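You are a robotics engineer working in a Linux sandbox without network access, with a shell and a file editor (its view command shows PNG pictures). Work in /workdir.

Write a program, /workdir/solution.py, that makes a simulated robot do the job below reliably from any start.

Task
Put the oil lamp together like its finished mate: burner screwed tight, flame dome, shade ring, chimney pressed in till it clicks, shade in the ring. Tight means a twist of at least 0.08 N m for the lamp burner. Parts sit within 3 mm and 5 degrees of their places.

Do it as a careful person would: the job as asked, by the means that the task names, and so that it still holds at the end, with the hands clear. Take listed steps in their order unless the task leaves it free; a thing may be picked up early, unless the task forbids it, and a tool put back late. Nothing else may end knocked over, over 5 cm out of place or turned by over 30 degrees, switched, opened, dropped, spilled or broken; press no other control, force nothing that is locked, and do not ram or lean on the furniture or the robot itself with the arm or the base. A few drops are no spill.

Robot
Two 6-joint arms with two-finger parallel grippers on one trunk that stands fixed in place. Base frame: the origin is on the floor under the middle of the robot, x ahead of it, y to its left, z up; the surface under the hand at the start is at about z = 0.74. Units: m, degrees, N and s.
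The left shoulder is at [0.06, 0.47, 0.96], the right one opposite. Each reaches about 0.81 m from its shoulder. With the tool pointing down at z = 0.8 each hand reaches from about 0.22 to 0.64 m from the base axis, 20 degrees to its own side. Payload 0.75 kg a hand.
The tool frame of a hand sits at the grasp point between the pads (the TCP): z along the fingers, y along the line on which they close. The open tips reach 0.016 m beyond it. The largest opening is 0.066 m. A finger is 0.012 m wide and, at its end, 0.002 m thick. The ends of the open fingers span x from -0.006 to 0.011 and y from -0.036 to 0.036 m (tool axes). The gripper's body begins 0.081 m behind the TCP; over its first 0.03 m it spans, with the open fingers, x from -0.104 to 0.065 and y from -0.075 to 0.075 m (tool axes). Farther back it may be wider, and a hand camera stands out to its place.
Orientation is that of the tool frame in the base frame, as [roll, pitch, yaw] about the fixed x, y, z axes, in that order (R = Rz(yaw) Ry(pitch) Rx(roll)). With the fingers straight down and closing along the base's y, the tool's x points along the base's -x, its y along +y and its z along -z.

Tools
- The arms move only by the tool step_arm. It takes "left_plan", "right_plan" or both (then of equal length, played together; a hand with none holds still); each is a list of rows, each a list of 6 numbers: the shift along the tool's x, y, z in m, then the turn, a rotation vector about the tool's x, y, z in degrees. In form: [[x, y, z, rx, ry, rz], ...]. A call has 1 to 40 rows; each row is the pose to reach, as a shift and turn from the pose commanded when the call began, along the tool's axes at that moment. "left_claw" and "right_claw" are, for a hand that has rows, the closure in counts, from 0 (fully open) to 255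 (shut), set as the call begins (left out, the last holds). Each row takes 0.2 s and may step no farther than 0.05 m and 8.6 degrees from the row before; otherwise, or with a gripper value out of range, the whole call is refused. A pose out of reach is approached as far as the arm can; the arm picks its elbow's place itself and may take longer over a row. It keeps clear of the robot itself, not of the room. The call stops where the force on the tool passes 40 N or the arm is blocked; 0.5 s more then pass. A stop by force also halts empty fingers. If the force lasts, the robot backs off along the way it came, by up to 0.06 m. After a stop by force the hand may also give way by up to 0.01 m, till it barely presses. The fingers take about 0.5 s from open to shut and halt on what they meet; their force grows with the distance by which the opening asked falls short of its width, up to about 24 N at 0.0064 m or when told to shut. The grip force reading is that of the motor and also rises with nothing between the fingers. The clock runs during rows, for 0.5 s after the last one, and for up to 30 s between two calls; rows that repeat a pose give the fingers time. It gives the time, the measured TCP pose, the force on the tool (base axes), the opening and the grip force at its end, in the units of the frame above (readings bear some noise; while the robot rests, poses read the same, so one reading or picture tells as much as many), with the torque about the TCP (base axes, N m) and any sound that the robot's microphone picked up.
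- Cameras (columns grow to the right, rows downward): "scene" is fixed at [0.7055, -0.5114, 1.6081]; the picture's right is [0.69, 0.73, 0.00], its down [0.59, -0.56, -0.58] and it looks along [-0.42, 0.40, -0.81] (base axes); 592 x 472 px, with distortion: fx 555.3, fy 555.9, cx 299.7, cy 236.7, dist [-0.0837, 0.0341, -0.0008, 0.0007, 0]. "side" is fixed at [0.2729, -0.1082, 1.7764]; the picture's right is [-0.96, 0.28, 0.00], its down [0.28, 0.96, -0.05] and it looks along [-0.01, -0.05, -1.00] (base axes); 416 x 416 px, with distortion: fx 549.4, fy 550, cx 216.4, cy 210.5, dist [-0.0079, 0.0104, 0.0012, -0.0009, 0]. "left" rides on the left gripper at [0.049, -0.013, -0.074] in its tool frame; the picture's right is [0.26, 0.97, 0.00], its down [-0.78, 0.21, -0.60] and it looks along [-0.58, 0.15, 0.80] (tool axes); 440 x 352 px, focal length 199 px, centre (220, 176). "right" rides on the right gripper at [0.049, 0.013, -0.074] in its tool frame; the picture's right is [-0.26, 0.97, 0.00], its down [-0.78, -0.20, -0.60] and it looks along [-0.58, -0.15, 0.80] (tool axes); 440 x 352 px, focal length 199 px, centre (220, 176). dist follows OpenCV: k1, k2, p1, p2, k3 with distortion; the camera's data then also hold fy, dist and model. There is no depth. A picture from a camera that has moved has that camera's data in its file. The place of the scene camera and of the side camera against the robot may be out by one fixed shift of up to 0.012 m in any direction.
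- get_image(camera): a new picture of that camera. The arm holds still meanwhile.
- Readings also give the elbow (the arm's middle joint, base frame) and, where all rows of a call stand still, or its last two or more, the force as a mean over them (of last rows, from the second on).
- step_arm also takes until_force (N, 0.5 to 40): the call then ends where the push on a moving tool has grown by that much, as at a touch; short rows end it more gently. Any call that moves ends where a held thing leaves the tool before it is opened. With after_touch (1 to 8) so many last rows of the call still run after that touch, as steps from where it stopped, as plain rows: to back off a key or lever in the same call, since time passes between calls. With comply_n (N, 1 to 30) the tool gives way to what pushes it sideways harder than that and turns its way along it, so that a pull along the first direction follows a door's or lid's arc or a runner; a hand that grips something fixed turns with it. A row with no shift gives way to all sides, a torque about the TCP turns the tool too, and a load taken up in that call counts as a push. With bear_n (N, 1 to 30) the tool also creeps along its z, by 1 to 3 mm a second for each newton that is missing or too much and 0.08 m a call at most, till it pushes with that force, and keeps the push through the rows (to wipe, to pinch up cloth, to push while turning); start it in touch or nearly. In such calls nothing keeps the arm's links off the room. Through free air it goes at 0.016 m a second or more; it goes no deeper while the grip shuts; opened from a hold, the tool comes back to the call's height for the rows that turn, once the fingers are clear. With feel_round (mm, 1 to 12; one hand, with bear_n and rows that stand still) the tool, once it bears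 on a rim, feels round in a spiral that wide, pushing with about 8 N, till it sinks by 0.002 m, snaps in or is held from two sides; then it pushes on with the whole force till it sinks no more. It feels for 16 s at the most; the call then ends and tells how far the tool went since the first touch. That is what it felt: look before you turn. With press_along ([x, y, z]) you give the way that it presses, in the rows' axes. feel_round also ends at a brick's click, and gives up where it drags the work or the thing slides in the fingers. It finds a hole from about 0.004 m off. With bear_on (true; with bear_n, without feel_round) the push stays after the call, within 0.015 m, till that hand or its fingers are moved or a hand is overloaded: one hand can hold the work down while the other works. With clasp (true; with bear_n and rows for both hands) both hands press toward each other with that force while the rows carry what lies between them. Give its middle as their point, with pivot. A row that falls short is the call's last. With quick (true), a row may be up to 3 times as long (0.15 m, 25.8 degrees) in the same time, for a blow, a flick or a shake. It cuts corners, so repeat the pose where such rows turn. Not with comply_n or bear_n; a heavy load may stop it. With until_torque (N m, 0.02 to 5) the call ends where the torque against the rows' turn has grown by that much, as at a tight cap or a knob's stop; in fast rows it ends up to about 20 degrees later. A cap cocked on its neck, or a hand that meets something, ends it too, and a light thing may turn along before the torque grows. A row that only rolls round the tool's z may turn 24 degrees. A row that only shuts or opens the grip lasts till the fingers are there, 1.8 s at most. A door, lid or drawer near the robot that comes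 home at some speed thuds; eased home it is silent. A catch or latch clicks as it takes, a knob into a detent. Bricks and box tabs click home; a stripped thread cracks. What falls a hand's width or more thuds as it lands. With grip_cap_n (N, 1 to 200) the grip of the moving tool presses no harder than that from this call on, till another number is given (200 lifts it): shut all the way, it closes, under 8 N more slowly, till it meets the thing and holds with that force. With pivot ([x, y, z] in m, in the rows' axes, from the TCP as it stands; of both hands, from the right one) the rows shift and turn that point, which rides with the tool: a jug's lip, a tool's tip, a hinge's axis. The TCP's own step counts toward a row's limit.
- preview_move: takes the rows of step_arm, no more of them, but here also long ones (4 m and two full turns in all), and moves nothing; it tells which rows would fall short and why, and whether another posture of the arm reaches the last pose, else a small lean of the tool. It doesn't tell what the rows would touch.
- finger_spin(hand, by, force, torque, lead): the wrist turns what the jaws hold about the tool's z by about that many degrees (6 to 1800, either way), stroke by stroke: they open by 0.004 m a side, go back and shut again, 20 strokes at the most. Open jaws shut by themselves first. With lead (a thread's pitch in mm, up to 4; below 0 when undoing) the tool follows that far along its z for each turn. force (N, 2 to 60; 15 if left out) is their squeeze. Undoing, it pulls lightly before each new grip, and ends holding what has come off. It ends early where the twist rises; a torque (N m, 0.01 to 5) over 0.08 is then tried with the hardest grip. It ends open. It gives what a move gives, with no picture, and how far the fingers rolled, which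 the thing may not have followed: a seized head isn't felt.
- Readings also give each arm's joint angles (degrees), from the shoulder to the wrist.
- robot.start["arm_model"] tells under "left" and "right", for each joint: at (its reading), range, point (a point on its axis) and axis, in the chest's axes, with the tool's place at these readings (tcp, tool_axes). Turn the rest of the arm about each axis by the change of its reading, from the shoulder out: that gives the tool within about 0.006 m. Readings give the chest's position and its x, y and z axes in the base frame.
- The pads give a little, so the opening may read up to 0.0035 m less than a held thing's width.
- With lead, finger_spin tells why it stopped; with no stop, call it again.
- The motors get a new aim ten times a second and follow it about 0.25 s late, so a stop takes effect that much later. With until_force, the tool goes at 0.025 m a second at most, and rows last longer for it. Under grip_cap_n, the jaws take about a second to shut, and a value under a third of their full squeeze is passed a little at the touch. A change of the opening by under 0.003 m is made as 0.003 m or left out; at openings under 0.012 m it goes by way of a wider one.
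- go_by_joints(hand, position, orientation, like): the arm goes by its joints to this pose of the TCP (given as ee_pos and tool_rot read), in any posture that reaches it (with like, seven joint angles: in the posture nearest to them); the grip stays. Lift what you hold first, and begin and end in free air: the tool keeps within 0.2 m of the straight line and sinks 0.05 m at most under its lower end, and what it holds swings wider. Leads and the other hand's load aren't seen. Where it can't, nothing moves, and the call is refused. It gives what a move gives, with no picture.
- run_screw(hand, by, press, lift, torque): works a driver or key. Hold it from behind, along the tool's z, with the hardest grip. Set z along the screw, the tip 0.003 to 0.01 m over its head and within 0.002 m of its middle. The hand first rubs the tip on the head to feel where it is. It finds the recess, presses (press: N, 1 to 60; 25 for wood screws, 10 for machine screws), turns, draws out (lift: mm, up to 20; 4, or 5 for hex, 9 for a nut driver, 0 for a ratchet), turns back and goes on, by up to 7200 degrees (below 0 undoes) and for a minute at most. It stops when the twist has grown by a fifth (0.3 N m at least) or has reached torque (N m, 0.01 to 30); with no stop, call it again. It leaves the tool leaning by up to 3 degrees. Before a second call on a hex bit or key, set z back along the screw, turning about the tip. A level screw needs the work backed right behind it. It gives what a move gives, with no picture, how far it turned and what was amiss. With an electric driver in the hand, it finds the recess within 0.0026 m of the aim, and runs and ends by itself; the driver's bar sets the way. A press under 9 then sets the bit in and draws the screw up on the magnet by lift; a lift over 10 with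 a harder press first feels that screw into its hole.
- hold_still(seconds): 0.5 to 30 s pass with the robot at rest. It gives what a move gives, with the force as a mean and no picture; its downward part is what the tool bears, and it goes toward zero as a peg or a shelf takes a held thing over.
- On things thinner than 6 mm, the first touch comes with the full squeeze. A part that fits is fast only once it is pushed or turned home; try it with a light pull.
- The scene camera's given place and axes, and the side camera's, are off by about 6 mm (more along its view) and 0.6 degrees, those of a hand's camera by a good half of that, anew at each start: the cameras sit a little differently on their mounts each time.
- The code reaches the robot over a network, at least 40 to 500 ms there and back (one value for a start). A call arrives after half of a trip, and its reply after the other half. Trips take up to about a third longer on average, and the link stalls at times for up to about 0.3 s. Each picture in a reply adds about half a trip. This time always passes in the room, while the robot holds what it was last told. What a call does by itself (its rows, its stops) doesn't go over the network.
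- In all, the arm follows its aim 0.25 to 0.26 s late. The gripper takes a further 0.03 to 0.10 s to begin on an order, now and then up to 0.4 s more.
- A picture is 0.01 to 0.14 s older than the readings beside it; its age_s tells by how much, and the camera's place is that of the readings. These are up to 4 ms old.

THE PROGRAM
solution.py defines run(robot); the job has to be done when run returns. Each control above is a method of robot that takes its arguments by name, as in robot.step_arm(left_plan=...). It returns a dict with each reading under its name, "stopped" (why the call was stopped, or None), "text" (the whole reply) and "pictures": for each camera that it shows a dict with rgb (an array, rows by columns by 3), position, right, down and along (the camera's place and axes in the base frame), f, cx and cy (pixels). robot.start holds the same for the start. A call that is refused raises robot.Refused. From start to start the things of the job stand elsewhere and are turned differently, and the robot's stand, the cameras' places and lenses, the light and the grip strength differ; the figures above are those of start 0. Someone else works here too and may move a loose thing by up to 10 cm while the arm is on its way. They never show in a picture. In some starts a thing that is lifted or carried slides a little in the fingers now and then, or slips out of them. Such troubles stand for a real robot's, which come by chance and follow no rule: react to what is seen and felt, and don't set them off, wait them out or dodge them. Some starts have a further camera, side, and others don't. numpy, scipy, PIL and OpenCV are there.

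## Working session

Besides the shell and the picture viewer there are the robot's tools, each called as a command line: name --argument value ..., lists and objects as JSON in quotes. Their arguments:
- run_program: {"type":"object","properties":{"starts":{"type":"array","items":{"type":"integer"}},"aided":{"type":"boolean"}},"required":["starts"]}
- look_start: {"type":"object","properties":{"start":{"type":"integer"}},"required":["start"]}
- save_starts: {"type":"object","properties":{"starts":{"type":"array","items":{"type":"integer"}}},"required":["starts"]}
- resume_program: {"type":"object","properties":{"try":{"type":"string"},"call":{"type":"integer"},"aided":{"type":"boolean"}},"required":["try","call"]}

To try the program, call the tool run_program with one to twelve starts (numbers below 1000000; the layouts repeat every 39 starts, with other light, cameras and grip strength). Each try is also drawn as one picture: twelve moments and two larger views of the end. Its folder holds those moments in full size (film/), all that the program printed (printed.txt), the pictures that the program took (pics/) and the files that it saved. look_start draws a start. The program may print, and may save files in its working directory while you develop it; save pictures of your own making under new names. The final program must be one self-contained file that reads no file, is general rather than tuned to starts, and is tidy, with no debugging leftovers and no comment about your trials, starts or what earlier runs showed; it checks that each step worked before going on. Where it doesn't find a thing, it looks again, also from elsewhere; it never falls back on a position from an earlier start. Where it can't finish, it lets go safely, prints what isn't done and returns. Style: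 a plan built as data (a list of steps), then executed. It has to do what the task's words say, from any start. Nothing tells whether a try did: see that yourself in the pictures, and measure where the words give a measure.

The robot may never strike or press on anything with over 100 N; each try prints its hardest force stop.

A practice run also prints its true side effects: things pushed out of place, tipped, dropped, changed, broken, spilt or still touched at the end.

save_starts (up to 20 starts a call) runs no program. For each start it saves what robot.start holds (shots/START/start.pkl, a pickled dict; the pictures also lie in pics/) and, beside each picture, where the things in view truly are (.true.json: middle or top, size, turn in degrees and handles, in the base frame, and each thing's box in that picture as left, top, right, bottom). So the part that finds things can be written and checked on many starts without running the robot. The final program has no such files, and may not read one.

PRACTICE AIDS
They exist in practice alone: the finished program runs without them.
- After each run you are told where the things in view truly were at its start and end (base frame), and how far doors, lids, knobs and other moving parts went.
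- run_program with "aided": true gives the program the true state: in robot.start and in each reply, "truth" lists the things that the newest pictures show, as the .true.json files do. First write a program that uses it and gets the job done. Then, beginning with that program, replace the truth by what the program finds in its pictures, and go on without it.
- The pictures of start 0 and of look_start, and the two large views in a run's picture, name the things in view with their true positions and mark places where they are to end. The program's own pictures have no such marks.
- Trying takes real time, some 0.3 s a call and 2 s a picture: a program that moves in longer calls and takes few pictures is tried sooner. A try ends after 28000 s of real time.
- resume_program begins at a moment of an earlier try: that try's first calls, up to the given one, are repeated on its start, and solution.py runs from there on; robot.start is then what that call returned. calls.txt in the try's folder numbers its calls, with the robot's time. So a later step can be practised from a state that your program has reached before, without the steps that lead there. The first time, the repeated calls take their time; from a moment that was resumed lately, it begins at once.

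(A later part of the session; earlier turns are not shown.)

```bash
cd /workdir; cat src/s3_world.py
```

```text
# ---------------------------------------------------------------- what is known of the room

SEAT = {'burner': 0.0895, 'dome': 0.1139, 'ring': 0.1058, 'chimney': 0.1139, 'shade': 0.1072}
# The ways a part can rest on the table: the lean of its axis and the height of its origin.
RESTS = {'font': [(0, 0)], 'burner': [(0, 0)], 'dome': [(0, 0)], 'ring': [(0, 0)], 'shade': [(0, 0)],
         'chimney': [(97, 0.0266), (0, 0)], 'mate': [(0, 0)]}
# The ring's spokes and the stem of the burner's wheel: how many, from and to what radius, at what height.
RODS = {'ring': (3, 0.029, 0.038, 0.002), 'burner': (1, 0.027, 0.034, 0.011)}
MATE_PARTS = {'mate shade': 'shade', 'mate chimney': 'chimney'}
JOINT_DOUBT = np.array([1.3, 0.5, 0.5, 2.5, 1.2, 2.5])
JOINT_DRIFT = np.array([0.3, 0.15, 0.15, 0.25, 0.2, 0.25])
ON_TABLE = spread([25, 25, 0.15], [0.1, 0.1, 20])
NUDGE = spread([5, 5, 0], [0, 0, 5])
ON_SEAT = spread(0.4, 0.5)


def camera_mount(hand):
    side = MIRROR[hand]
    axes = np.array([[-0.2559 * side, 0.9667, 0], [-0.7758, -0.2054 * side, -0.5966],
                     [-0.5768, -0.1527 * side, 0.8025]]).T
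    return pose([0.0488, 0.013 * side, -0.0739], Rotation.from_matrix(axes).as_matrix())


MOUNT = {hand: camera_mount(hand) for hand in HANDS}


def resting(shape, rest, spot, heading=0.0):
    """The frame of a shape that rests on the table with its middle above the spot."""
    axes = spin(Z, heading) @ spin(Y, rest[0])
    middle = axes @ shape.middle
    return pose([spot[0] - middle[0], spot[1] - middle[1], TABLE + rest[1]], axes)


def heading_of(way):
    return np.degrees(np.arctan2(way[1], way[0]))


@dataclass
class Body:
    """A thing, placed in its parent's frame: the table's (None), a hand's or another thing's."""
    shape: Shape
    parent: str
    base: np.ndarray


class World:
    """The Kalman filter over the things' poses and the errors of the arms and the cameras."""

    def __init__(self):
        doubts = {camera: spread(7, 0.6) for camera in ('scene', 'side')}
        for hand in HANDS:
            doubts[hand, 'joints'] = np.diag(np.radians(JOINT_DOUBT) ** 2)
            doubts[hand, 'drift'] = np.diag(np.radians(JOINT_DRIFT) ** 2)
            doubts[hand, 'mount'] = spread(3.2, 0.3)
        doubts.update({name: spread(1, 1) for name in [*RESTS, *MATE_PARTS]})
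        self.slot = {key: slice(6 * i, 6 * i + 6) for i, key in enumerate(doubts)}
        self.state, self.doubt = np.zeros(6 * len(doubts)), np.zeros((6 * len(doubts),) * 2)
        for key, block in doubts.items():
            self.reset(key, block)
        self.bodies, self.lost, self.fixed, self.grey = {}, set(), {}, {}
        self.joints, self.gap, self.drift_at = {}, {}, {}
        self.finger_fits, self.turn_known = dict.fromkeys(HANDS, 0), set()

    def reset(self, key, block):
        slot = self.slot[key]
        self.state[slot], self.doubt[slot], self.doubt[:, slot] = 0, 0, 0
        self.doubt[slot, slot] = block

    def loosen(self, key, block):
        self.doubt[self.slot[key], self.slot[key]] += block

    def put(self, name, parent, base, doubt):
        self.bodies[name] = Body(SHAPES[MATE_PARTS.get(name, name.replace('mate', 'font'))], parent, base)
        self.reset(name, doubt)
        self.lost.discard(name)

    def lay(self, name, frame, doubt):
        """Enters a thing as resting on the table, as near to this frame as it can."""
        shape = SHAPES[name.replace('mate', 'font')]
        rest = min(RESTS[name], key=lambda rest: abs(rest[0] - angle(frame[:3, 2], Z)))
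        heading = heading_of(frame[:3, 2] if rest[0] % 180 else frame[:3, 0])
        self.put(name, None, resting(shape, rest, carry(frame, shape.middle), heading), doubt)

    def known(self):
        """The things whose place is known."""
        return [name for name, body in self.bodies.items() if not {name, body.parent} & self.lost]

    def supposing(self, seated=(), gone=()):
        """A copy of the world with some parts on the lamp and some things out of the way."""
        world = copy.copy(self)
        world.bodies, world.lost = dict(self.bodies), self.lost | set(gone)
        world.state, world.doubt = self.state.copy(), self.doubt.copy()
        for name in seated:
            world.put(name, 'font', pose(Z * SEAT[name]), ON_SEAT)
        return world

    def obstacles(self, *but):
        """The things that stand about, but for these and what sits on them: (shape, inverse frame)."""
        return [(self.bodies[name].shape, inverse(self.frame(name))) for name in self.known()
                if not {name, self.bodies[name].parent} & {*but, *HANDS}]

    def tilt(self, name):
        return angle(self.frame(name)[:3, 2], Z)

    def offsets(self, hand, q, state=None):
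        """What must be added to the read joint angles q to get the true ones."""
        state = self.state if state is None else state
        kept = np.exp(-norm(q - self.drift_at.get(hand, q)) / 70)
        return np.degrees(state[self.slot[hand, 'joints']] + kept * state[self.slot[hand, 'drift']])

    def posture(self, hand, state=None):
        return self.joints[hand] + self.offsets(hand, self.joints[hand], state)

    def frame(self, name, state=None):
        """The true frame of a thing or of a hand's tool."""
        state = self.state if state is None else state
        if name in HANDS:
            return forward(name, self.posture(name, state))
        body = self.bodies[name]
        local = nudged(body.base, state[self.slot[name]])
        return self.frame(body.parent, state) @ local if body.parent else local

    def eye(self, camera, state=None):
        state = self.state if state is None else state
        if camera in HANDS:
            return self.frame(camera, state) @ nudged(MOUNT[camera], state[self.slot[camera, 'mount']])
        return nudged(self.fixed[camera], state[self.slot[camera]])

    def middle(self, name):
        return carry(self.frame(name), self.bodies[name].shape.middle)

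    def within(self, name, other):
        return inverse(self.frame(other)) @ self.frame(name)

    def keys(self, name):
        """The slots on which a thing's or a tool's frame depends."""
        if name in HANDS:
            return [(name, 'joints'), (name, 'drift')]
        return [name] + self.keys(self.bodies[name].parent) if name else []

    def sighting(self, camera, name, state, frame=None):
        """A thing's frame, or a given one, in a camera's frame, and its slopes against the state."""
        def local(at):
            return inverse(self.eye(camera, at)) @ (self.frame(name, at) if name else frame)

        keys = self.keys(camera) + [(camera, 'mount')] if camera in HANDS else [camera]
        here, slopes = local(state), np.zeros((6, len(state)))
        for key in set(keys + self.keys(name)):
            for i in range(len(state))[self.slot[key]]:
                moved = state.copy()
                moved[i] += 1e-5
                slopes[:, i] = change(here, local(moved)) / 1e-5
        return here, slopes

    def expectation(self, view, name, frame=None):
        """How unsure it is where a thing, or a given frame, lies against a view (base axes)."""
        slopes = np.kron(np.eye(2), view.frame[:3, :3]) @ self.sighting(view.camera, name, self.state, frame)[1]
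        return slopes @ self.doubt @ slopes.T

    def absorb(self, view, name, fit, floor, gate=np.inf):
        """Updates the filter with a fit, unless it is too much of a surprise."""
        turn = np.kron(np.eye(2), view.frame[:3, :3])
        floor, information = turn.T @ floor @ turn, turn.T @ fit.information @ turn
        damping = np.linalg.inv(np.eye(6) + information @ floor)
        information, pull = damping @ information, damping @ turn.T @ fit.pull
        seen, state = inverse(view.frame) @ fit.frame, self.state
        for _ in range(3):
            here, slopes = self.sighting(view.camera, name, state)
            expected = slopes @ self.doubt @ slopes.T
            mix = np.linalg.inv(np.eye(6) + information @ expected)
            force = mix @ (information @ (change(here, seen) + slopes @ (state - self.state)) + pull)
            state, before = self.state + self.doubt @ slopes.T @ force, state
            if abs(state - before).max() < 0.004:
                break
        self.surprise = force @ (expected + floor) @ force
        if self.surprise > gate:
            return False
        doubt = self.doubt - self.doubt @ slopes.T @ mix @ information @ slopes @ self.doubt
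        self.state, self.doubt = state, (doubt + doubt.T) / 2
        view.frame = self.eye(view.camera)
        return True

    def view(self, camera, picture):
        """Makes a picture ready for use: its place, what the robot hides in it and its colours."""
        for hand in HANDS:
            kept = np.exp(-norm(self.joints[hand] - self.drift_at.get(hand, self.joints[hand])) / 70)
            slot, self.drift_at[hand] = self.slot[hand, 'drift'], self.joints[hand]
            self.state[slot] *= kept
            self.doubt[slot] *= kept
            self.doubt[:, slot] *= kept
            self.loosen((hand, 'drift'), np.diag(np.radians(JOINT_DRIFT) ** 2) * (1 - kept ** 2))
        if camera not in HANDS:
            axes = np.column_stack([picture[key] for key in ('right', 'down', 'along')])
            self.fixed.setdefault(camera, pose(picture['position'], Rotation.from_matrix(axes).as_matrix()))
        view = View(camera, picture, self.eye(camera))
        if camera in HANDS and self.finger_fits[camera] < 2 and self.gap[camera] > OPEN - 0.002:
            self.finger_fits[camera] += self.fit_fingers(view)
        for hand in HANDS:
            elbow, wrist, tool = chain(hand, self.posture(hand))
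            cuts = carry(tool, finger_cuts(self.gap[hand], FINGER[:, 0]))
            solids = [finger[k:k + 2].reshape(-1, 3) for finger in cuts for k in range(len(FINGER) - 1)]
            if hand != camera:
                ball = unit(box_points((-1, 1), (-1, 1), (-1, 1), 1.1)) * 0.04
                solids += [carry(tool, list(itertools.product(*box))) for box in GRIPPER_BOXES]
                solids += [np.vstack([a + ball, b + ball]) for a, b in ((SHOULDER[hand], elbow), (elbow, wrist))]
            view.cover(solids, 3)
        self.grey[camera] = view.sort_colours(self.grey.get(camera))
        return view

    def fit_fingers(self, view):
        """Finds the place of a hand's camera on its mount from the edges of its open fingers."""
        cuts = finger_cuts(OPEN, FINGER[:2, 0])
        cuts[:, 1, 0, 1] += [0.0034, -0.0034]
        points, tangents, inner = [], [], []
        for (tip, back) in cuts:
            for a, b, count in ((tip[0], back[0], 24), (tip[0], tip[2], 4), (tip[3], back[3], 24)):
                points += list(np.linspace(a, b, count + 2)[1:-1])
                tangents += [b - a] * count
                inner += [0.8 * tip.mean(0) + 0.2 * back.mean(0)] * count
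        points, tangents, inner = np.array(points), np.array(tangents), np.array(inner)
        tool = expected = self.frame(view.camera)
        uv = view.project(carry(tool, points))
        normal = unit(view.project(carry(tool, points + tangents * 0.01)) - uv)[:, ::-1] * [1, -1]
        normal *= np.sign(((uv - view.project(carry(tool, inner))) * normal).sum(1))[:, None]
        dark = -np.log(cv2.GaussianBlur(view.image.mean(2), (0, 0), 0.6) + 10)
        shifts = np.array(list(itertools.product(np.linspace(-0.0105, 0.0105, 15), repeat=3)))
        uv = view.project(carry(tool, points) + shifts[:, None])
        score = np.clip(sample(dark, uv - 3 * normal) - sample(dark, uv + 3 * normal), -0.25, 0.25).mean(1)
        tool = shifted(tool, shifts[score.argmax()])
        stiffness = np.linalg.inv(spread(6, 0.3))
        for reach in (6, 4, 3, 2):
            at = carry(tool, points)
            offset, strength = view.seek(view.project(at), normal, reach, dark)
            slopes, twist = view.slopes(at, normal, tool[:3, 3]), np.zeros(6)
            for _ in range(4):
                miss = offset - slopes @ twist
                trust = ramp(strength, 0.03, 0.12) / (1 + (miss / (0.3 * reach)) ** 2) * 4 / reach ** 2
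                information = slopes.T @ (slopes * trust[:, None])
                twist = np.linalg.solve(information + stiffness,
                                        slopes.T @ (trust * offset) + stiffness @ change(tool, expected))
            tool = nudged(tool, twist)
        fit = Fit(tool, information, slopes.T @ (trust * miss), np.mean((abs(miss) < 0.8) & (strength > 0.03)), 1)
        return fit.quality > 0.7 and self.absorb(view, view.camera, fit, spread(0.6, 0.3), 40)

    def screens(self, *but):
        return [(self.bodies[name].shape, self.frame(name)) for name in self.known()
                if name not in but and self.bodies[name].shape.colour != 'glass']

    @staticmethod
    def locate(view, shape, expected, doubt, screens):
        """Fits a shape near where it is expected, by colour first if that is unsure by some pixels."""
        middle = carry(expected, shape.middle)
        uv, scale = view.project(middle), view.scale(middle)
        slopes = view.slopes(np.array([middle, middle]), np.eye(2), expected[:3, 3])
        blur = slopes @ doubt @ slopes.T
        reach, start, reaches = 3 * np.sqrt(np.linalg.eigvalsh(blur)[-1]), expected, (3, 2, 1.5)
        if reach > 4:
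            for reach in (reach, reach / 4) if reach > 25 else (reach,):
                shift = view.match(shape, start, min(reach, 70), screens)[1]
                shift += view.project(carry(start, shape.middle)) - uv
                start = nudged(expected, doubt @ slopes.T @ np.linalg.solve(blur, shift))
            reaches = [r for r in (12, 8, 5, 4) if r <= max(4, 0.2 * shape.size * scale)] + [3, 2, 1.5]
        return view.fit(shape, start, expected, 2 * doubt + spread(0.4, 0.5), screens, reaches)

    def track(self, view, name):
        """Updates the filter from a thing in a view: True if seen, False if missed, None if out of sight."""
        shape, frame, screens = self.bodies[name].shape, self.frame(name), self.screens(name)
        middle = carry(frame, shape.middle)
        if view.depth(middle) < 0.03 or abs(view.project(middle) - view.centre).max() > 380:
            return None
        share = view.outline(shape, frame, screens, 6).share
        if share < 0.15:
            return None
        ray, blur = middle - view.frame[:3, 3], 0.25 / (shape.size * view.scale(middle))
        floor = spread(0.25 + norm(ray), 0.3 + np.degrees(blur) * 2)
        floor[:3, :3] += np.outer(ray, ray) * blur ** 2
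        doubt, parent = self.doubt.copy(), self.bodies[name].parent
        # Failing that, it may have been nudged on the table or have slid in the fingers.
        for slack in [0] + ([] if share < 0.45 else [spread(3, 6)] if parent in HANDS else [] if parent else [NUDGE]):
            self.loosen(name, slack)
            self.last_fit = fit = self.locate(view, shape, frame, self.expectation(view, name), screens)
            if fit and fit.quality > (0.65 if np.any(slack) else 0.5) and self.absorb(view, name, fit, floor, 22):
                return True
        self.doubt = doubt
        return False if share > 0.45 else None

    def observe(self, view):
        """Tracks everything in a view, the largest first, and tells what was seen and what was missed."""
        def rank(name):
            shape = self.bodies[name].shape
            return shape.size * view.scale(self.middle(name)) * (0.3 if shape.colour == 'glass' else 1)

        names = sorted(set(self.known()) - {'mate chimney'}, key=rank, reverse=True)
        return {name: self.track(view, name) for name in names}

    def suspects(self, view, name):
        """The frames at which a view seems to show a thing resting on the table."""
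        shape, rise = (SHAPES['shade'], SEAT['shade']) if name == 'mate' else (SHAPES[name], 0)
        screens, found = self.screens(name), []
        spots = table_grid(0.04)
        middles = spots + Z * (rise + min(shape.height / 2, shape.radius))
        size = shape.size * view.scale(middles)
        total = cv2.integral(view.colours[shape.colour] * view.free)
        half = (0.6 * size + 0.02 * view.scale(middles))[:, None]
        (u0, v0), (u1, v1) = (np.clip(view.project(middles) + way * half, 0, view.free.shape[::-1]).astype(int).T
                              for way in (-1, 1))
        mass = (total[v1, u1] - total[v0, u1] - total[v1, u0] + total[v0, u0]) / size ** 2
        for spot in spots[(mass > 0.3) & (view.depth(middles) > 0.06)]:
            for rest in RESTS[name]:
                for heading in range(0, 360, 24) if rest[0] % 180 else [0]:
                    frame = shifted(resting(shape, rest, spot, heading), Z * rise)
                    middle = carry(frame, shape.middle)
                    score, shift = view.match(shape, frame, 0.024 * view.scale(middle))
                    if score > 0.25:
                        slopes = view.slopes(np.array([middle, middle]), np.eye(2), middle)[:, :2]
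                        found.append((score, shifted(frame, [*np.linalg.solve(slopes, shift), 0])))
        suspects, taken = [], []
        for _, frame in sorted(found, key=lambda entry: -entry[0]):
            middle = carry(frame, shape.middle)
            if (len(taken) < 8 and not self.clashes(name, frame)
                    and not any(norm(middle - at) < 0.02 and axis @ frame[:3, 2] > 0.7 for at, axis in taken)):
                taken.append((middle, frame[:3, 2]))
                fit = self.locate(view, shape, frame, spread([4, 4, 0.5], [0.3, 0.3, 8]), screens)
                if fit and fit.quality > 0.2:
                    rest = min(RESTS[name], key=lambda r: abs(r[0] - angle(frame[:3, 2], Z)))
                    suspects.append(resting(shape, rest, carry(fit.frame, shape.middle), heading_of(fit.frame[:3, 2])))
        return suspects

    def clashes(self, name, frame):
        """Whether a thing at this frame would stand where another one is."""
        points = carry(frame, SHAPES['shade' if name == 'mate' else name].points())
        return any((self.bodies[other].shape.distance(carry(inverse(self.frame(other)), points)) < 0).mean() > 0.2
                   for other in self.known() if other != name)

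    def evidence(self, view, name, frame):
        """How strongly a view speaks for (above zero) or against a thing at this frame."""
        pieces = [(SHAPES.get(name), frame, self.screens(name))]
        if name == 'mate':
            top = (SHAPES['shade'], shifted(frame, Z * SEAT['shade']))
            pieces = [(*top, []), (SHAPES['font'], frame, [top])]
        total = 0
        for shape, at, screens in pieces:
            share = view.outline(shape, at, screens, 6).share if view.depth(at[:3, 3]) > 0.04 else 0
            if share > 0.25:
                doubt = spread([6, 6, 1], [0.3, 0.3, 4]) + self.expectation(view, None, at)
                fit = self.locate(view, shape, at, doubt, screens)
                score = view.match(shape, fit.frame, 1, screens)[0] if fit else 0
                support = (score * (0.6 + 0.4 * fit.quality) if fit else 0) - 0.3
                total += support * share * (1 if support > 0 else 3 if name == 'mate' else 1.5)
        return total

    def search(self, name, views):
        """Looks for a thing all over the table in these views and enters it if it is found."""
        options = [(sum(self.evidence(view, name, frame) for view in views), frame)
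                   for view in views for frame in self.suspects(view, name)]
        self.options = options
        support, frame = max(options, key=lambda option: option[0], default=(0, None))
        if support < 0.1:
            return False
        self.put(name, None, frame, ON_TABLE / 4)
        self.turn_known.discard(name)
        if name == 'mate':
            for part, kind in MATE_PARTS.items():
                self.put(part, name, pose(Z * SEAT[kind]), spread(0.5, 0.3))
        for view in views:
            view.frame = self.eye(view.camera)
            self.track(view, 'mate shade' if name == 'mate' else name)
        return True


    def find_turn(self, view, name):
        """Turns a part's frame so that its x runs along one of its rods, if the view shows them."""
        count, inner, outer, height = RODS[name]
        turns, frame = np.arange(0, 360, 3), self.frame(name)
        points = np.array([spin(Z, turn) @ [r, 0, height] for turn in turns for r in np.linspace(inner, outer, 6)])
        eye = carry(inverse(frame), view.frame[:3, 3])
        clear = view.shows(carry(frame, points)) & ~SHAPES[name].blocks(points, unit(eye - points), np.inf)
        brass = sample(view.colours['brass'], view.project(carry(frame, points))[None])[0] * clear
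        brass, clear = (values.reshape(count, -1, 6).sum((0, 2)) for values in (brass, clear))
        score = sum(np.roll(brass / np.maximum(clear, 4), k) for k in (-1, 0, 0, 1)) / 4
        self.spoke_score = score
        if score.max() - np.median(score) > 0.15:
            body = self.bodies[name]
            self.bodies[name] = replace(body, base=body.base @ pose(axes=spin(Z, turns[score.argmax()])))
            self.turn_known.add(name)
```

```bash
cd /workdir; cat src/s4_arm.py
```

```text
# ---------------------------------------------------------------- moving

PARKED = np.array([0.0, -42, 132, 0, 85, 0])
ROBOT_FRONT, ROBOT_TOP, CLUTTER_TOP = 0.175, 0.845, TABLE + 0.04


def clearance(points, obstacles, floor):
    """How far points keep from the floor, the robot's stand and the obstacles, up to 0.06 m."""
    least = min(points[:, 2].min() - floor, np.maximum(*(points[:, ::2] - [ROBOT_FRONT, ROBOT_TOP]).T).min(), 0.06)
    for shape, back in obstacles:
        local = carry(back, points)
        local = local[norm(local - shape.middle, axis=1) < shape.size + max(least, 0)]
        if len(local):
            least = min(least, shape.distance(local).min())
    return least


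def room_at(hand, q, obstacles, gap, load=(), floor=TABLE, dip=0.0):
    """The clearance of an arm and its load in a true posture; the fingers may dip below the floor."""
    elbow, wrist, tool = chain(hand, q)
    body = np.vstack([carry(tool, GRIPPER), np.linspace(elbow, wrist, 8)])
    fingers = np.vstack([finger_cuts(gap, np.linspace(0.016, -0.075, 11)).reshape(-1, 3), *load])
    return min(clearance(body, obstacles, floor), clearance(carry(tool, fingers), obstacles, floor - dip))


class Trouble(Exception):
    """A step did not go as it should; it may be tried again."""


class Arms:
    """Moves the arms to true poses, making up for the joints' friction, and takes the pictures."""

    def __init__(self, robot):
        self.robot, self.world = robot, World()
        self.cameras = [camera for camera in ('scene', 'side') if camera in robot.start['pictures']]
        self.read(robot.start)
        self.command = dict(self.world.joints)
        self.in_step, self.sounds = dict.fromkeys(HANDS, False), ''
        self.learnt = {hand: np.zeros((2, 6)) for hand in HANDS}
        self.lag = {hand: np.zeros(6) for hand in HANDS}

    def read(self, reply):
        self.reply = reply
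        for hand in HANDS:
            q = np.delete(reply[f'{hand}_joint angles'], 2)
            axes = Rotation.from_euler('xyz', reply[f'{hand}_tool_rot'], degrees=True).as_matrix()
            fine = posture_near(hand, pose(reply[f'{hand}_ee_pos'], axes), q)
            self.world.joints[hand] = q if fine is None or abs(fine - q).max() > 0.3 else (q + fine) / 2
            self.world.gap[hand] = reply[f'{hand}_finger_gap']

    def call(self, control, **arguments):
        try:
            self.read(getattr(self.robot, control)(**arguments))
        except self.robot.Refused as refusal:
            raise Trouble(f'{control} was refused: {refusal}') from refusal
        self.sounds += self.reply['text'].lower()
        return self.reply

    def picture(self, camera):
        return self.world.view(camera, self.robot.get_image(camera=camera)['pictures'][camera])

    def held(self, hand):
        return next((name for name, body in self.world.bodies.items() if body.parent == hand), None)

    # The joints stop short of their command, by more where they lift the arm.

    def lags(self, hand, q):
        """Reading less command for each joint, after it has gone down (row 0) or up (row 1) in angle."""
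        out = norm(np.mean([chain(hand, q)[1], forward(hand, q)[:3, 3]], 0)[:2] - SHOULDER[hand][:2])
        usual = [[0.15, 4.0 * out, 0.9, 0.2, 0.22, 0.2], [-0.15, 0.28, 0.12, -0.2, -0.22, -0.2]]
        return usual + self.learnt[hand]

    def resume(self, hand):
        """After a stop, the robot commands the pose that the arm has got to."""
        self.lag[hand] = np.zeros(6)
        self.command[hand] = self.world.joints[hand]
        self.in_step[hand] = False

    def send(self, hand, commands, **options):
        """Plays commanded postures as rows; returns why the robot stopped, if it did."""
        frames = [forward(hand, self.command[hand])]
        for q in commands:
            twist = change(frames[-1], forward(hand, q))
            roll = norm(twist[:3]) < 1e-6 and norm(np.cross(twist[3:], frames[-1][:3, 2])) < 1e-6
            count = int(max(norm(twist[:3]) / 0.045, np.degrees(norm(twist[3:])) / (22 if roll else 8))) + 1
            frames += [nudged(frames[-1], twist * k / count) for k in range(1, count + 1)]
        for first in range(0, len(frames) - 1, 40):
            rows = [change(np.eye(4), inverse(frames[first]) @ frame) for frame in frames[first + 1:first + 41]]
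            plan = [[*map(float, row[:3]), *map(float, np.degrees(row[3:]))] for row in rows]
            reply = self.call('step_arm', **{f'{hand}_plan': plan}, **options)
            if reply['stopped'] or 'out of reach' in reply['text']:
                self.resume(hand)
                return reply['stopped'] or 'out of reach'
        self.command[hand] = commands[-1]
        return None

    def follow(self, hand, path, **options):
        """Goes through true postures, each joint commanded ahead by its lag."""
        commands, last = [], self.world.joints[hand]
        moved = np.zeros(6, int)
        for q in path:
            q = q - self.world.offsets(hand, q - self.world.offsets(hand, q))
            going = abs(q - last) > 0.04
            moved = np.where(going, np.sign(q - last), moved).astype(int)
            self.lag[hand] = np.where(moved, self.lags(hand, q)[(moved + 1) // 2, range(6)], self.lag[hand])
            last = np.where(going, q, last)
            commands.append(np.where(moved, last - self.lag[hand], self.command[hand]))
        self.miss = None
        stop = self.send(hand, commands, **options)
        if not stop:
            self.miss = moved, self.world.joints[hand] - last
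        return stop

    def line(self, hand, *goals, step=0.015):
        """The true postures along straight lines from where the tool is, with a slow end."""
        start, path = self.world.frame(hand), [self.world.posture(hand)]
        for goal in goals:
            twist = change(start, goal)
            length = max(norm(twist[:3]), np.degrees(norm(twist[3:])) * step / 6, 1e-6)
            shares = np.linspace(0, 1, int(length / step) + 2)[1:]
            if goal is goals[-1] and length * shares[0] > 0.004:
                shares = np.insert(shares, -1, 1 - 0.0015 / length)
            for share in shares:
                q = posture_near(hand, nudged(start, twist * share), path[-1])
                if q is None or leeway(q) < -6:
                    raise Trouble('a straight move leaves the reach of the arm')
                path.append(q)
            start = goal
        return path[1:]

    def free_move(self, hand, path):
        """Follows a path through free air, and corrects the lags by what the move missed."""
        stop = self.follow(hand, path)
        if stop:
            raise Trouble(f'the {hand} arm was stopped: {stop}')
        moved, miss = self.miss
        for joint in np.flatnonzero(moved):
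            self.learnt[hand][(moved[joint] + 1) // 2, joint] += 0.25 * np.clip(miss[joint], -0.6, 0.6)

    def slide(self, hand, *goals):
        self.free_move(hand, self.line(hand, *goals))

    def settle(self, hand, goal, point, within=0.0007, height=0.002):
        """Brings a point of the tool to its place in the goal, within so much sideways and in height.

        The shoulder and the elbow have the most play, so the tool always comes from above, and the
        last bit sideways is made up by the base and the wrist."""
        for _ in range(9):
            now = self.world.frame(hand)
            off, turn = carry(goal, point) - carry(now, point), change(now, goal)[3:]
            aside, askew = norm(off[:2]), np.degrees(norm(turn))
            if aside < within and abs(off[2]) < height and askew < 1.5:
                return True
            if off[2] < -0.005:
                self.slide(hand, shifted(goal, Z * min(height, 0.001)))
            elif off[2] > height or aside > 0.004 or askew > 1.5:
                self.slide(hand, shifted(goal, Z * 0.007), shifted(goal, Z * min(height, 0.001)))
            elif off[2] < -height:
                self.slide(hand, shifted(now, off * [1, 1, 0.8] if aside > within else Z * off[2] * 0.8))
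            else:
                self.trim(hand, point, off, turn)
        return False

    def trim(self, hand, point, off, turn):
        q, now = self.world.posture(hand), self.world.frame(hand) @ pose(point)
        weights = np.array([1, 1, 0.2, 0.04, 0.04, 0.02])
        slopes = np.array([change(now, forward(hand, q + e * 0.01) @ pose(point)) * 100 * weights
                           for e in np.eye(6)]).T
        wanted, options = np.concatenate([off, turn]) * weights, []
        for joints in ([0], [3], [4], [2], [0, 4], [3, 4], [0, 3], [0, 2]):
            steps = np.zeros(6)
            steps[joints] = np.linalg.lstsq(slopes[:, joints], wanted, rcond=None)[0]
            play = sum(norm(slopes[:, j]) ** 2 * (0.3 if j == 2 else 0.08) ** 2 for j in joints)
            options.append((norm(slopes @ steps - wanted) ** 2 + play + 1e-7 * norm(steps) ** 2, steps))
        self.free_move(hand, [q + min(options, key=lambda option: option[0])[1]])

    def jump(self, hand, q):
        """Goes by the joints to a read posture, which also puts the command in step."""
        goal = forward(hand, q)
        turned = Rotation.from_matrix(goal[:3, :3]).as_euler('xyz', degrees=True)
        reply = self.call('go_by_joints', hand=hand, position=goal[:3, 3].tolist(), orientation=turned.tolist(),
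                          like=np.insert(q, 2, 0).tolist())
        if reply['stopped']:
            self.resume(hand)
            raise Trouble(f"the {hand} arm was stopped: {reply['stopped']}")
        self.command[hand], self.lag[hand], self.in_step[hand] = q, self.world.joints[hand] - q, True

    def shove(self, hand, by):
        """Shifts the command alone, which changes the push on what the tool touches."""
        q = posture_near(hand, shifted(forward(hand, self.command[hand]), by), self.command[hand])
        if q is None:
            raise Trouble('the push leaves the reach of the arm')
        return self.send(hand, np.linspace(self.command[hand], q, 4)[1:])

    def push(self, hand):
        return self.reply[f'{hand}_wrist_force'][2]

    def bear(self, hand, force):
        """Pushes down on what the tool touches till the reading is about this force."""
        for _ in range(5):
            if self.push(hand) > force - 2 or self.shove(hand, -Z * min((force - self.push(hand)) / 1700, 0.008)):
                break

    def grip(self, hand, gap, force=200):
        counts = int(np.clip(round(255 * (1 - gap / OPEN)), 0, 255))
        self.send(hand, [self.command[hand]] * 3, **{f'{hand}_claw': counts, 'grip_cap_n': force})

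    # Keeping clear of things.

    def load(self, hand):
        name = self.held(hand)
        return [carry(self.world.within(name, hand), self.world.bodies[name].shape.points())] if name else []

    def travel(self, hand, goal):
        """Goes to a true posture, lifting the arm from the shoulder as far as is needed to pass over things."""
        start, obstacles, load = self.world.posture(hand), self.world.obstacles(), self.load(hand)

        def room(q, floor=TABLE):
            return room_at(hand, q, obstacles, self.world.gap[hand], load, floor)

        def between(a, b):
            return list(np.linspace(a, b, int(max(abs(b - a) / [3, 3, 3, 7, 6, 7])) + 2)[1:])

        flips, ends = start[4] * goal[4] < 0, [room(start), room(goal)]
        options = []
        for lifts in sorted(itertools.product((0, 6, 12, 20, 30, 45, 60), repeat=2), key=sum):
            a, b = (q - np.eye(6)[1] * min(lift, q[1] - JOINT_LOW[1]) for q, lift in zip((start, goal), lifts))
            legs = between(start, a), between(a, b), between(b, goal)
            near = not flips and norm(forward(hand, a)[:2, 3] - forward(hand, b)[:2, 3]) < 0.05
            wanted = min(0.03, 0.7 * min(ends)) if near else 0.055 if flips else 0.035
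            spare = min(min(room(q, TABLE if near else CLUTTER_TOP) for q in legs[1] + [a]) - wanted,
                        *(min(map(room, leg)) - min(0.015, 0.6 * end, end) for leg, end in zip(legs[::2], ends)))
            options.append((spare, legs))
            if spare >= 0:
                break
        spare, legs = max(options, key=lambda option: option[0])
        if spare < -0.012:
            raise Trouble('there is no clear way for the arm')
        if flips or not self.in_step[hand]:
            stop = self.follow(hand, legs[0]) if norm(legs[0][-1] - start) > 1 else None
            if not stop:
                self.jump(hand, legs[1][-1] - self.world.offsets(hand, legs[1][-1]))
                stop = self.follow(hand, legs[2]) if norm(legs[1][-1] - goal) > 1 else None
        else:
            path = [q for leg, a in zip(legs, (start, legs[0][-1], legs[1][-1])) if norm(leg[-1] - a) > 0.01
                    for q in leg]
            stop = self.follow(hand, path) if path else None
        if stop:
            raise Trouble(f'the {hand} arm was stopped: {stop}')

    def park(self, hand):
        if norm(self.world.posture(hand) - PARKED) > 12:
            self.travel(hand, PARKED)
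```

```bash
cd /workdir; cat src/s5_plan.py
```

```text
# ---------------------------------------------------------------- choosing hands, grasps and places

@dataclass(frozen=True)
class Hold:
    """How a part is handled."""
    height: float           # of the fingertips on its axis
    gaps: tuple             # the least and the most that the opening reads with the part in it
    opening: float          # of the fingers as they go round it
    leans: tuple = ()       # of the tool against its axis as it goes onto the lamp, the best first
    rises: tuple = ()       # above its seat, at which it is lined up with the lamp
    waist: float = 0.0      # where on its axis it is taken when it lies


HOLDS = {
    'font': Hold(0.088, (0.023, 0.034), 0.046),
    'burner': Hold(0.007, (0.035, 0.051), OPEN, (0,), (0.011,), 0.02),
    'dome': Hold(0.0125, (0.019, 0.029), 0.042, (20, 10, 30, 0, 40), (0.021,), 0.011),
    'ring': Hold(0.002, (0.044, 0.055), 0.062, (20, 10, 30, 0, 40), (0.025,)),
    'chimney': Hold(0.086, (0.02, 0.045), 0.05, (10, 20, 0, 30), (0.033, 0.016), 0.078),
    'shade': Hold(0.0605, (0.044, 0.056), OPEN, (20, 30, 10, 40, 0), (0.124, 0.016)),
}
PARTS = tuple(SEAT)
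LEANS = (10, 20, 0, 30, 40, 50)
SLANTS = (30, 20, 38, 10, 0, -15, -30)
TURNS = range(0, 360, 15)
CLEAR_TURNS = {'ring': range(30, 360, 60), 'burner': [turn for turn in TURNS if (turn + 45) % 180 <= 90]}
TOO_DEAR = 2.0


@dataclass
class Way:
    """A way to take or to put a part: the tool's frame in the part's, the part's frame, the posture above it."""
    cost: float = np.inf
    hand: str = None
    grasp: np.ndarray = None
    frame: np.ndarray = None
    posture: np.ndarray = None

    def plus(self, cost):
        return replace(self, cost=self.cost + cost)


def cheapest(ways):
    return min(ways, key=lambda way: way.cost, default=Way())


def upright_grasp(name, lean, turn):
    axes = spin(Z, turn) @ spin(Y, 180 - lean)
    return pose(Z * (HOLDS[name].height + 0.003 * np.sin(np.radians(lean))) - axes @ FINGERTIP, axes)


def lying_grasps(name, lean, roll=0):
    """The tool's two frames across a lying part, rolled about its axis from straight above."""
    both = (spin(Z, roll + 90 - 90 * way) @ spin(Y, 180 - way * lean) for way in (1, -1))
    return [pose(Z * HOLDS[name].waist - axes @ (FINGERTIP - Z * (0.004 if roll else 0.007)), axes) for axes in both]


def turned(frame):
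    return [frame @ pose(axes=spin(Z, turn)) for turn in TURNS]


class Planner:
    """Weighs the ways in which the arms can take the parts and put them somewhere."""

    def __init__(self, world):
        self.world = world

    def best(self, hand, name, pairs, rise, obstacles, roll=0):
        """The best of these (frame, grasp) pairs to come down to from so far above, with the wrist near a roll."""
        now, options, best = self.world.posture(hand), [], Way()
        for frame, grasp in pairs:
            for first in postures(hand, shifted(frame @ grasp, Z * rise)):
                last = posture_near(hand, frame @ grasp, first) if leeway(first) > 0 else None
                if last is not None and leeway(last) > 0 and first[4] * last[4] > 0 and abs(last - first).max() < 45:
                    cost = 0.002 * (abs(first - now).max() + abs(first[5] - roll)) + 0.004 * abs(first[3])
                    cost += 0.3 * (first[4] < 0) + ramp(min(leeway(first), leeway(last)), 18, 0) ** 2
                    options.append((Way(cost, hand, grasp, frame, first), last))
        for way, last in sorted(options, key=lambda option: option[0].cost):
            if way.cost < best.cost:
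                room = min(room_at(hand, q, obstacles, HOLDS[name].opening, dip=0.03)
                           for q in np.linspace(way.posture, last, 3))
                best = cheapest([best, way.plus(2 * ramp(room, 0.025, 0.004) ** 2 if room > 0.004 else np.inf)])
        return best

    def take(self, hand, name, frame, grasps):
        obstacles = self.world.obstacles(name, self.world.bodies[name].parent or name)
        return self.best(hand, name, [(frame, grasp) for grasp in grasps], 0.065, obstacles)

    def take_upright(self, hand, name, frame, lean):
        turns = CLEAR_TURNS[name] if name in self.world.turn_known else TURNS
        return self.take(hand, name, frame, [upright_grasp(name, lean, turn) for turn in turns])

    def takes(self, hand, name):
        """The ways in which a hand can take a part from where it is, the best first."""
        frame, tilt = self.world.frame(name), self.world.tilt(name)
        if tilt < 20:
            ways = [self.take_upright(hand, name, frame, lean).plus(0.15 * rank) for rank, lean in enumerate(LEANS)]
        else:
            ways = [self.take(hand, name, frame, [grasp]).plus(0.15 * rank + abs(roll) / 20)
                    for rank, slant in enumerate(SLANTS) for roll in (0, 15, -15, 28, -28, 40, -40)
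                    for grasp in lying_grasps(name, tilt - slant, roll)]
        return sorted((way for way in ways if way.cost < np.inf), key=lambda way: way.cost)

    def onto_lamp(self, hand, name, grasp, font):
        return self.best(hand, name, [(seat, grasp) for seat in turned(font @ pose(Z * SEAT[name]))],
                         HOLDS[name].rises[0] + 0.025, self.world.obstacles(name, 'font'),
                         -150 * MIRROR[hand] if name == 'burner' else 0)

    def servers(self, name, font):
        """The cost of putting a part on the lamp, for each hand and lean with which it can be done."""
        costs = {(hand, lean): self.onto_lamp(hand, name, upright_grasp(name, lean, 0), font).cost + 0.2 * rank
                 for hand in HANDS for rank, lean in enumerate(HOLDS[name].leans)}
        return {key: cost for key, cost in costs.items() if cost < TOO_DEAR}

    def workable(self, font):
        """Whether the lamp can be put together with the font at this frame, the wrist turning all round."""
        obstacles = self.world.obstacles('font', 'burner')
        tools = [seat @ upright_grasp('burner', 0, 0) for seat in turned(font @ pose(Z * SEAT['burner']))]
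        return any(cost < 0.9 and all(room_at(hand, q, obstacles, OPEN) > 0.012
                                      for tool in tools for q in postures(hand, tool)[:1])
                   for (hand, _), cost in self.servers('burner', font).items()) and bool(self.servers('shade', font))

    def direct(self, name, frame, servers):
        """The best way to take a standing part such that the same hand can put it on the lamp."""
        best = Way()
        for (hand, lean), cost in sorted(servers.items(), key=lambda item: item[1]):
            if cost < best.cost and angle(frame[:3, 2], Z) < 20:
                best = cheapest([best, self.take_upright(hand, name, frame, lean).plus(cost)])
        return best

    def places(self, hand, name, shun=None):
        """Free places from which a part can go on to the lamp, each as its cost and its frames, the best first."""
        world, shape, here = self.world, SHAPES[name], self.world.middle(name)
        servers = {} if name == 'font' else self.servers(name, world.frame('font'))
        others = [(world.middle(other), world.bodies[other].shape.size) for other in world.known()
                  if name not in (other, world.bodies[other].parent)]
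        spots, places = [], []
        for spot in table_grid(0.03, (0.25, 0.56), (-0.42, 0.13)):
            room = min((norm((at - spot)[:2]) - size for at, size in others), default=1) - shape.radius
            far = {side: max(abs(norm((spot - SHOULDER[side])[:2]) - 0.42) - 0.05, 0) / 0.18 for side in HANDS}
            cost = 2 * ramp(room, 0.08, 0.02) ** 2 + ramp(spot[0], 0.32, 0.22) + norm((here - spot)[:2])
            cost += far[hand] ** 2 + min((far[side] ** 2 for side, _ in servers), default=0)
            if room > 0.02 and (shun is None or norm((shun - spot)[:2]) > 0.16):
                spots.append((cost, spot))
        for cost, spot in sorted(spots, key=lambda entry: entry[0])[:14]:
            for rest in RESTS[name]:
                frames = [resting(shape, rest, spot, turn) for turn in TURNS]
                if rest[0]:
                    grasps = lying_grasps(name, rest[0] - SLANTS[0])
                    places.append((cost + 4, [f for f in frames if self.take(hand, name, f, grasps).cost < 0.7]))
                elif name == 'font':
                    places += [(cost, frames)] if len(places) < 4 and self.workable(frames[0]) else []
                else:
                    onward = self.direct(name, frames[0], servers).cost
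                    places += [(cost + onward, frames)] if onward < TOO_DEAR - 0.4 else []
        return sorted(places, key=lambda place: place[0])

    def onto_table(self, hand, name, grasp, places):
        best, obstacles = Way(), self.world.obstacles(name)
        for cost, frames in places:
            if cost < best.cost:
                way = self.best(hand, name, [(frame, grasp) for frame in frames], 0.04, obstacles)
                best = cheapest([best, way.plus(cost)])
        return best

    def relay(self, name, shun=None):
        """The best way to take a part in order to set it down where it is handier."""
        best = Way()
        for hand in HANDS:
            takes = self.takes(hand, name)[:10]
            places = self.places(hand, name, shun) if takes else []
            for way in takes:
                if places and way.cost + places[0][0] < best.cost:
                    best = cheapest([best, way.plus(self.onto_table(hand, name, way.grasp, places).cost)])
        return best

    def route(self, name):
        """The way to take a part, and whether it can go straight onto the lamp then."""
        way = self.direct(name, self.world.frame(name), self.servers(name, self.world.frame('font')))
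        relay = self.relay(name) if way.cost > TOO_DEAR else Way()
        return (relay, False) if relay.cost < way.cost + 1 else (way, True)

    def blocker(self, name):
        """A loose part without which there would be a way for this one."""
        return next((other for other in PARTS[PARTS.index(name) + 1:] if other in self.world.known()
                     and Planner(self.world.supposing(gone=[other])).route(name)[0].cost < np.inf), None)

    def crowded(self):
        """Whether the lamp, as it grows, would keep the hands from a part that they can take otherwise."""
        def free(name, **change):
            planner = Planner(self.world.supposing(PARTS[:PARTS.index(name)], **change))
            return any(way.cost < TOO_DEAR for hand in HANDS for way in planner.takes(hand, name))

        return any(not free(name) and free(name, gone=['font']) for name in PARTS if name in self.world.known())
```

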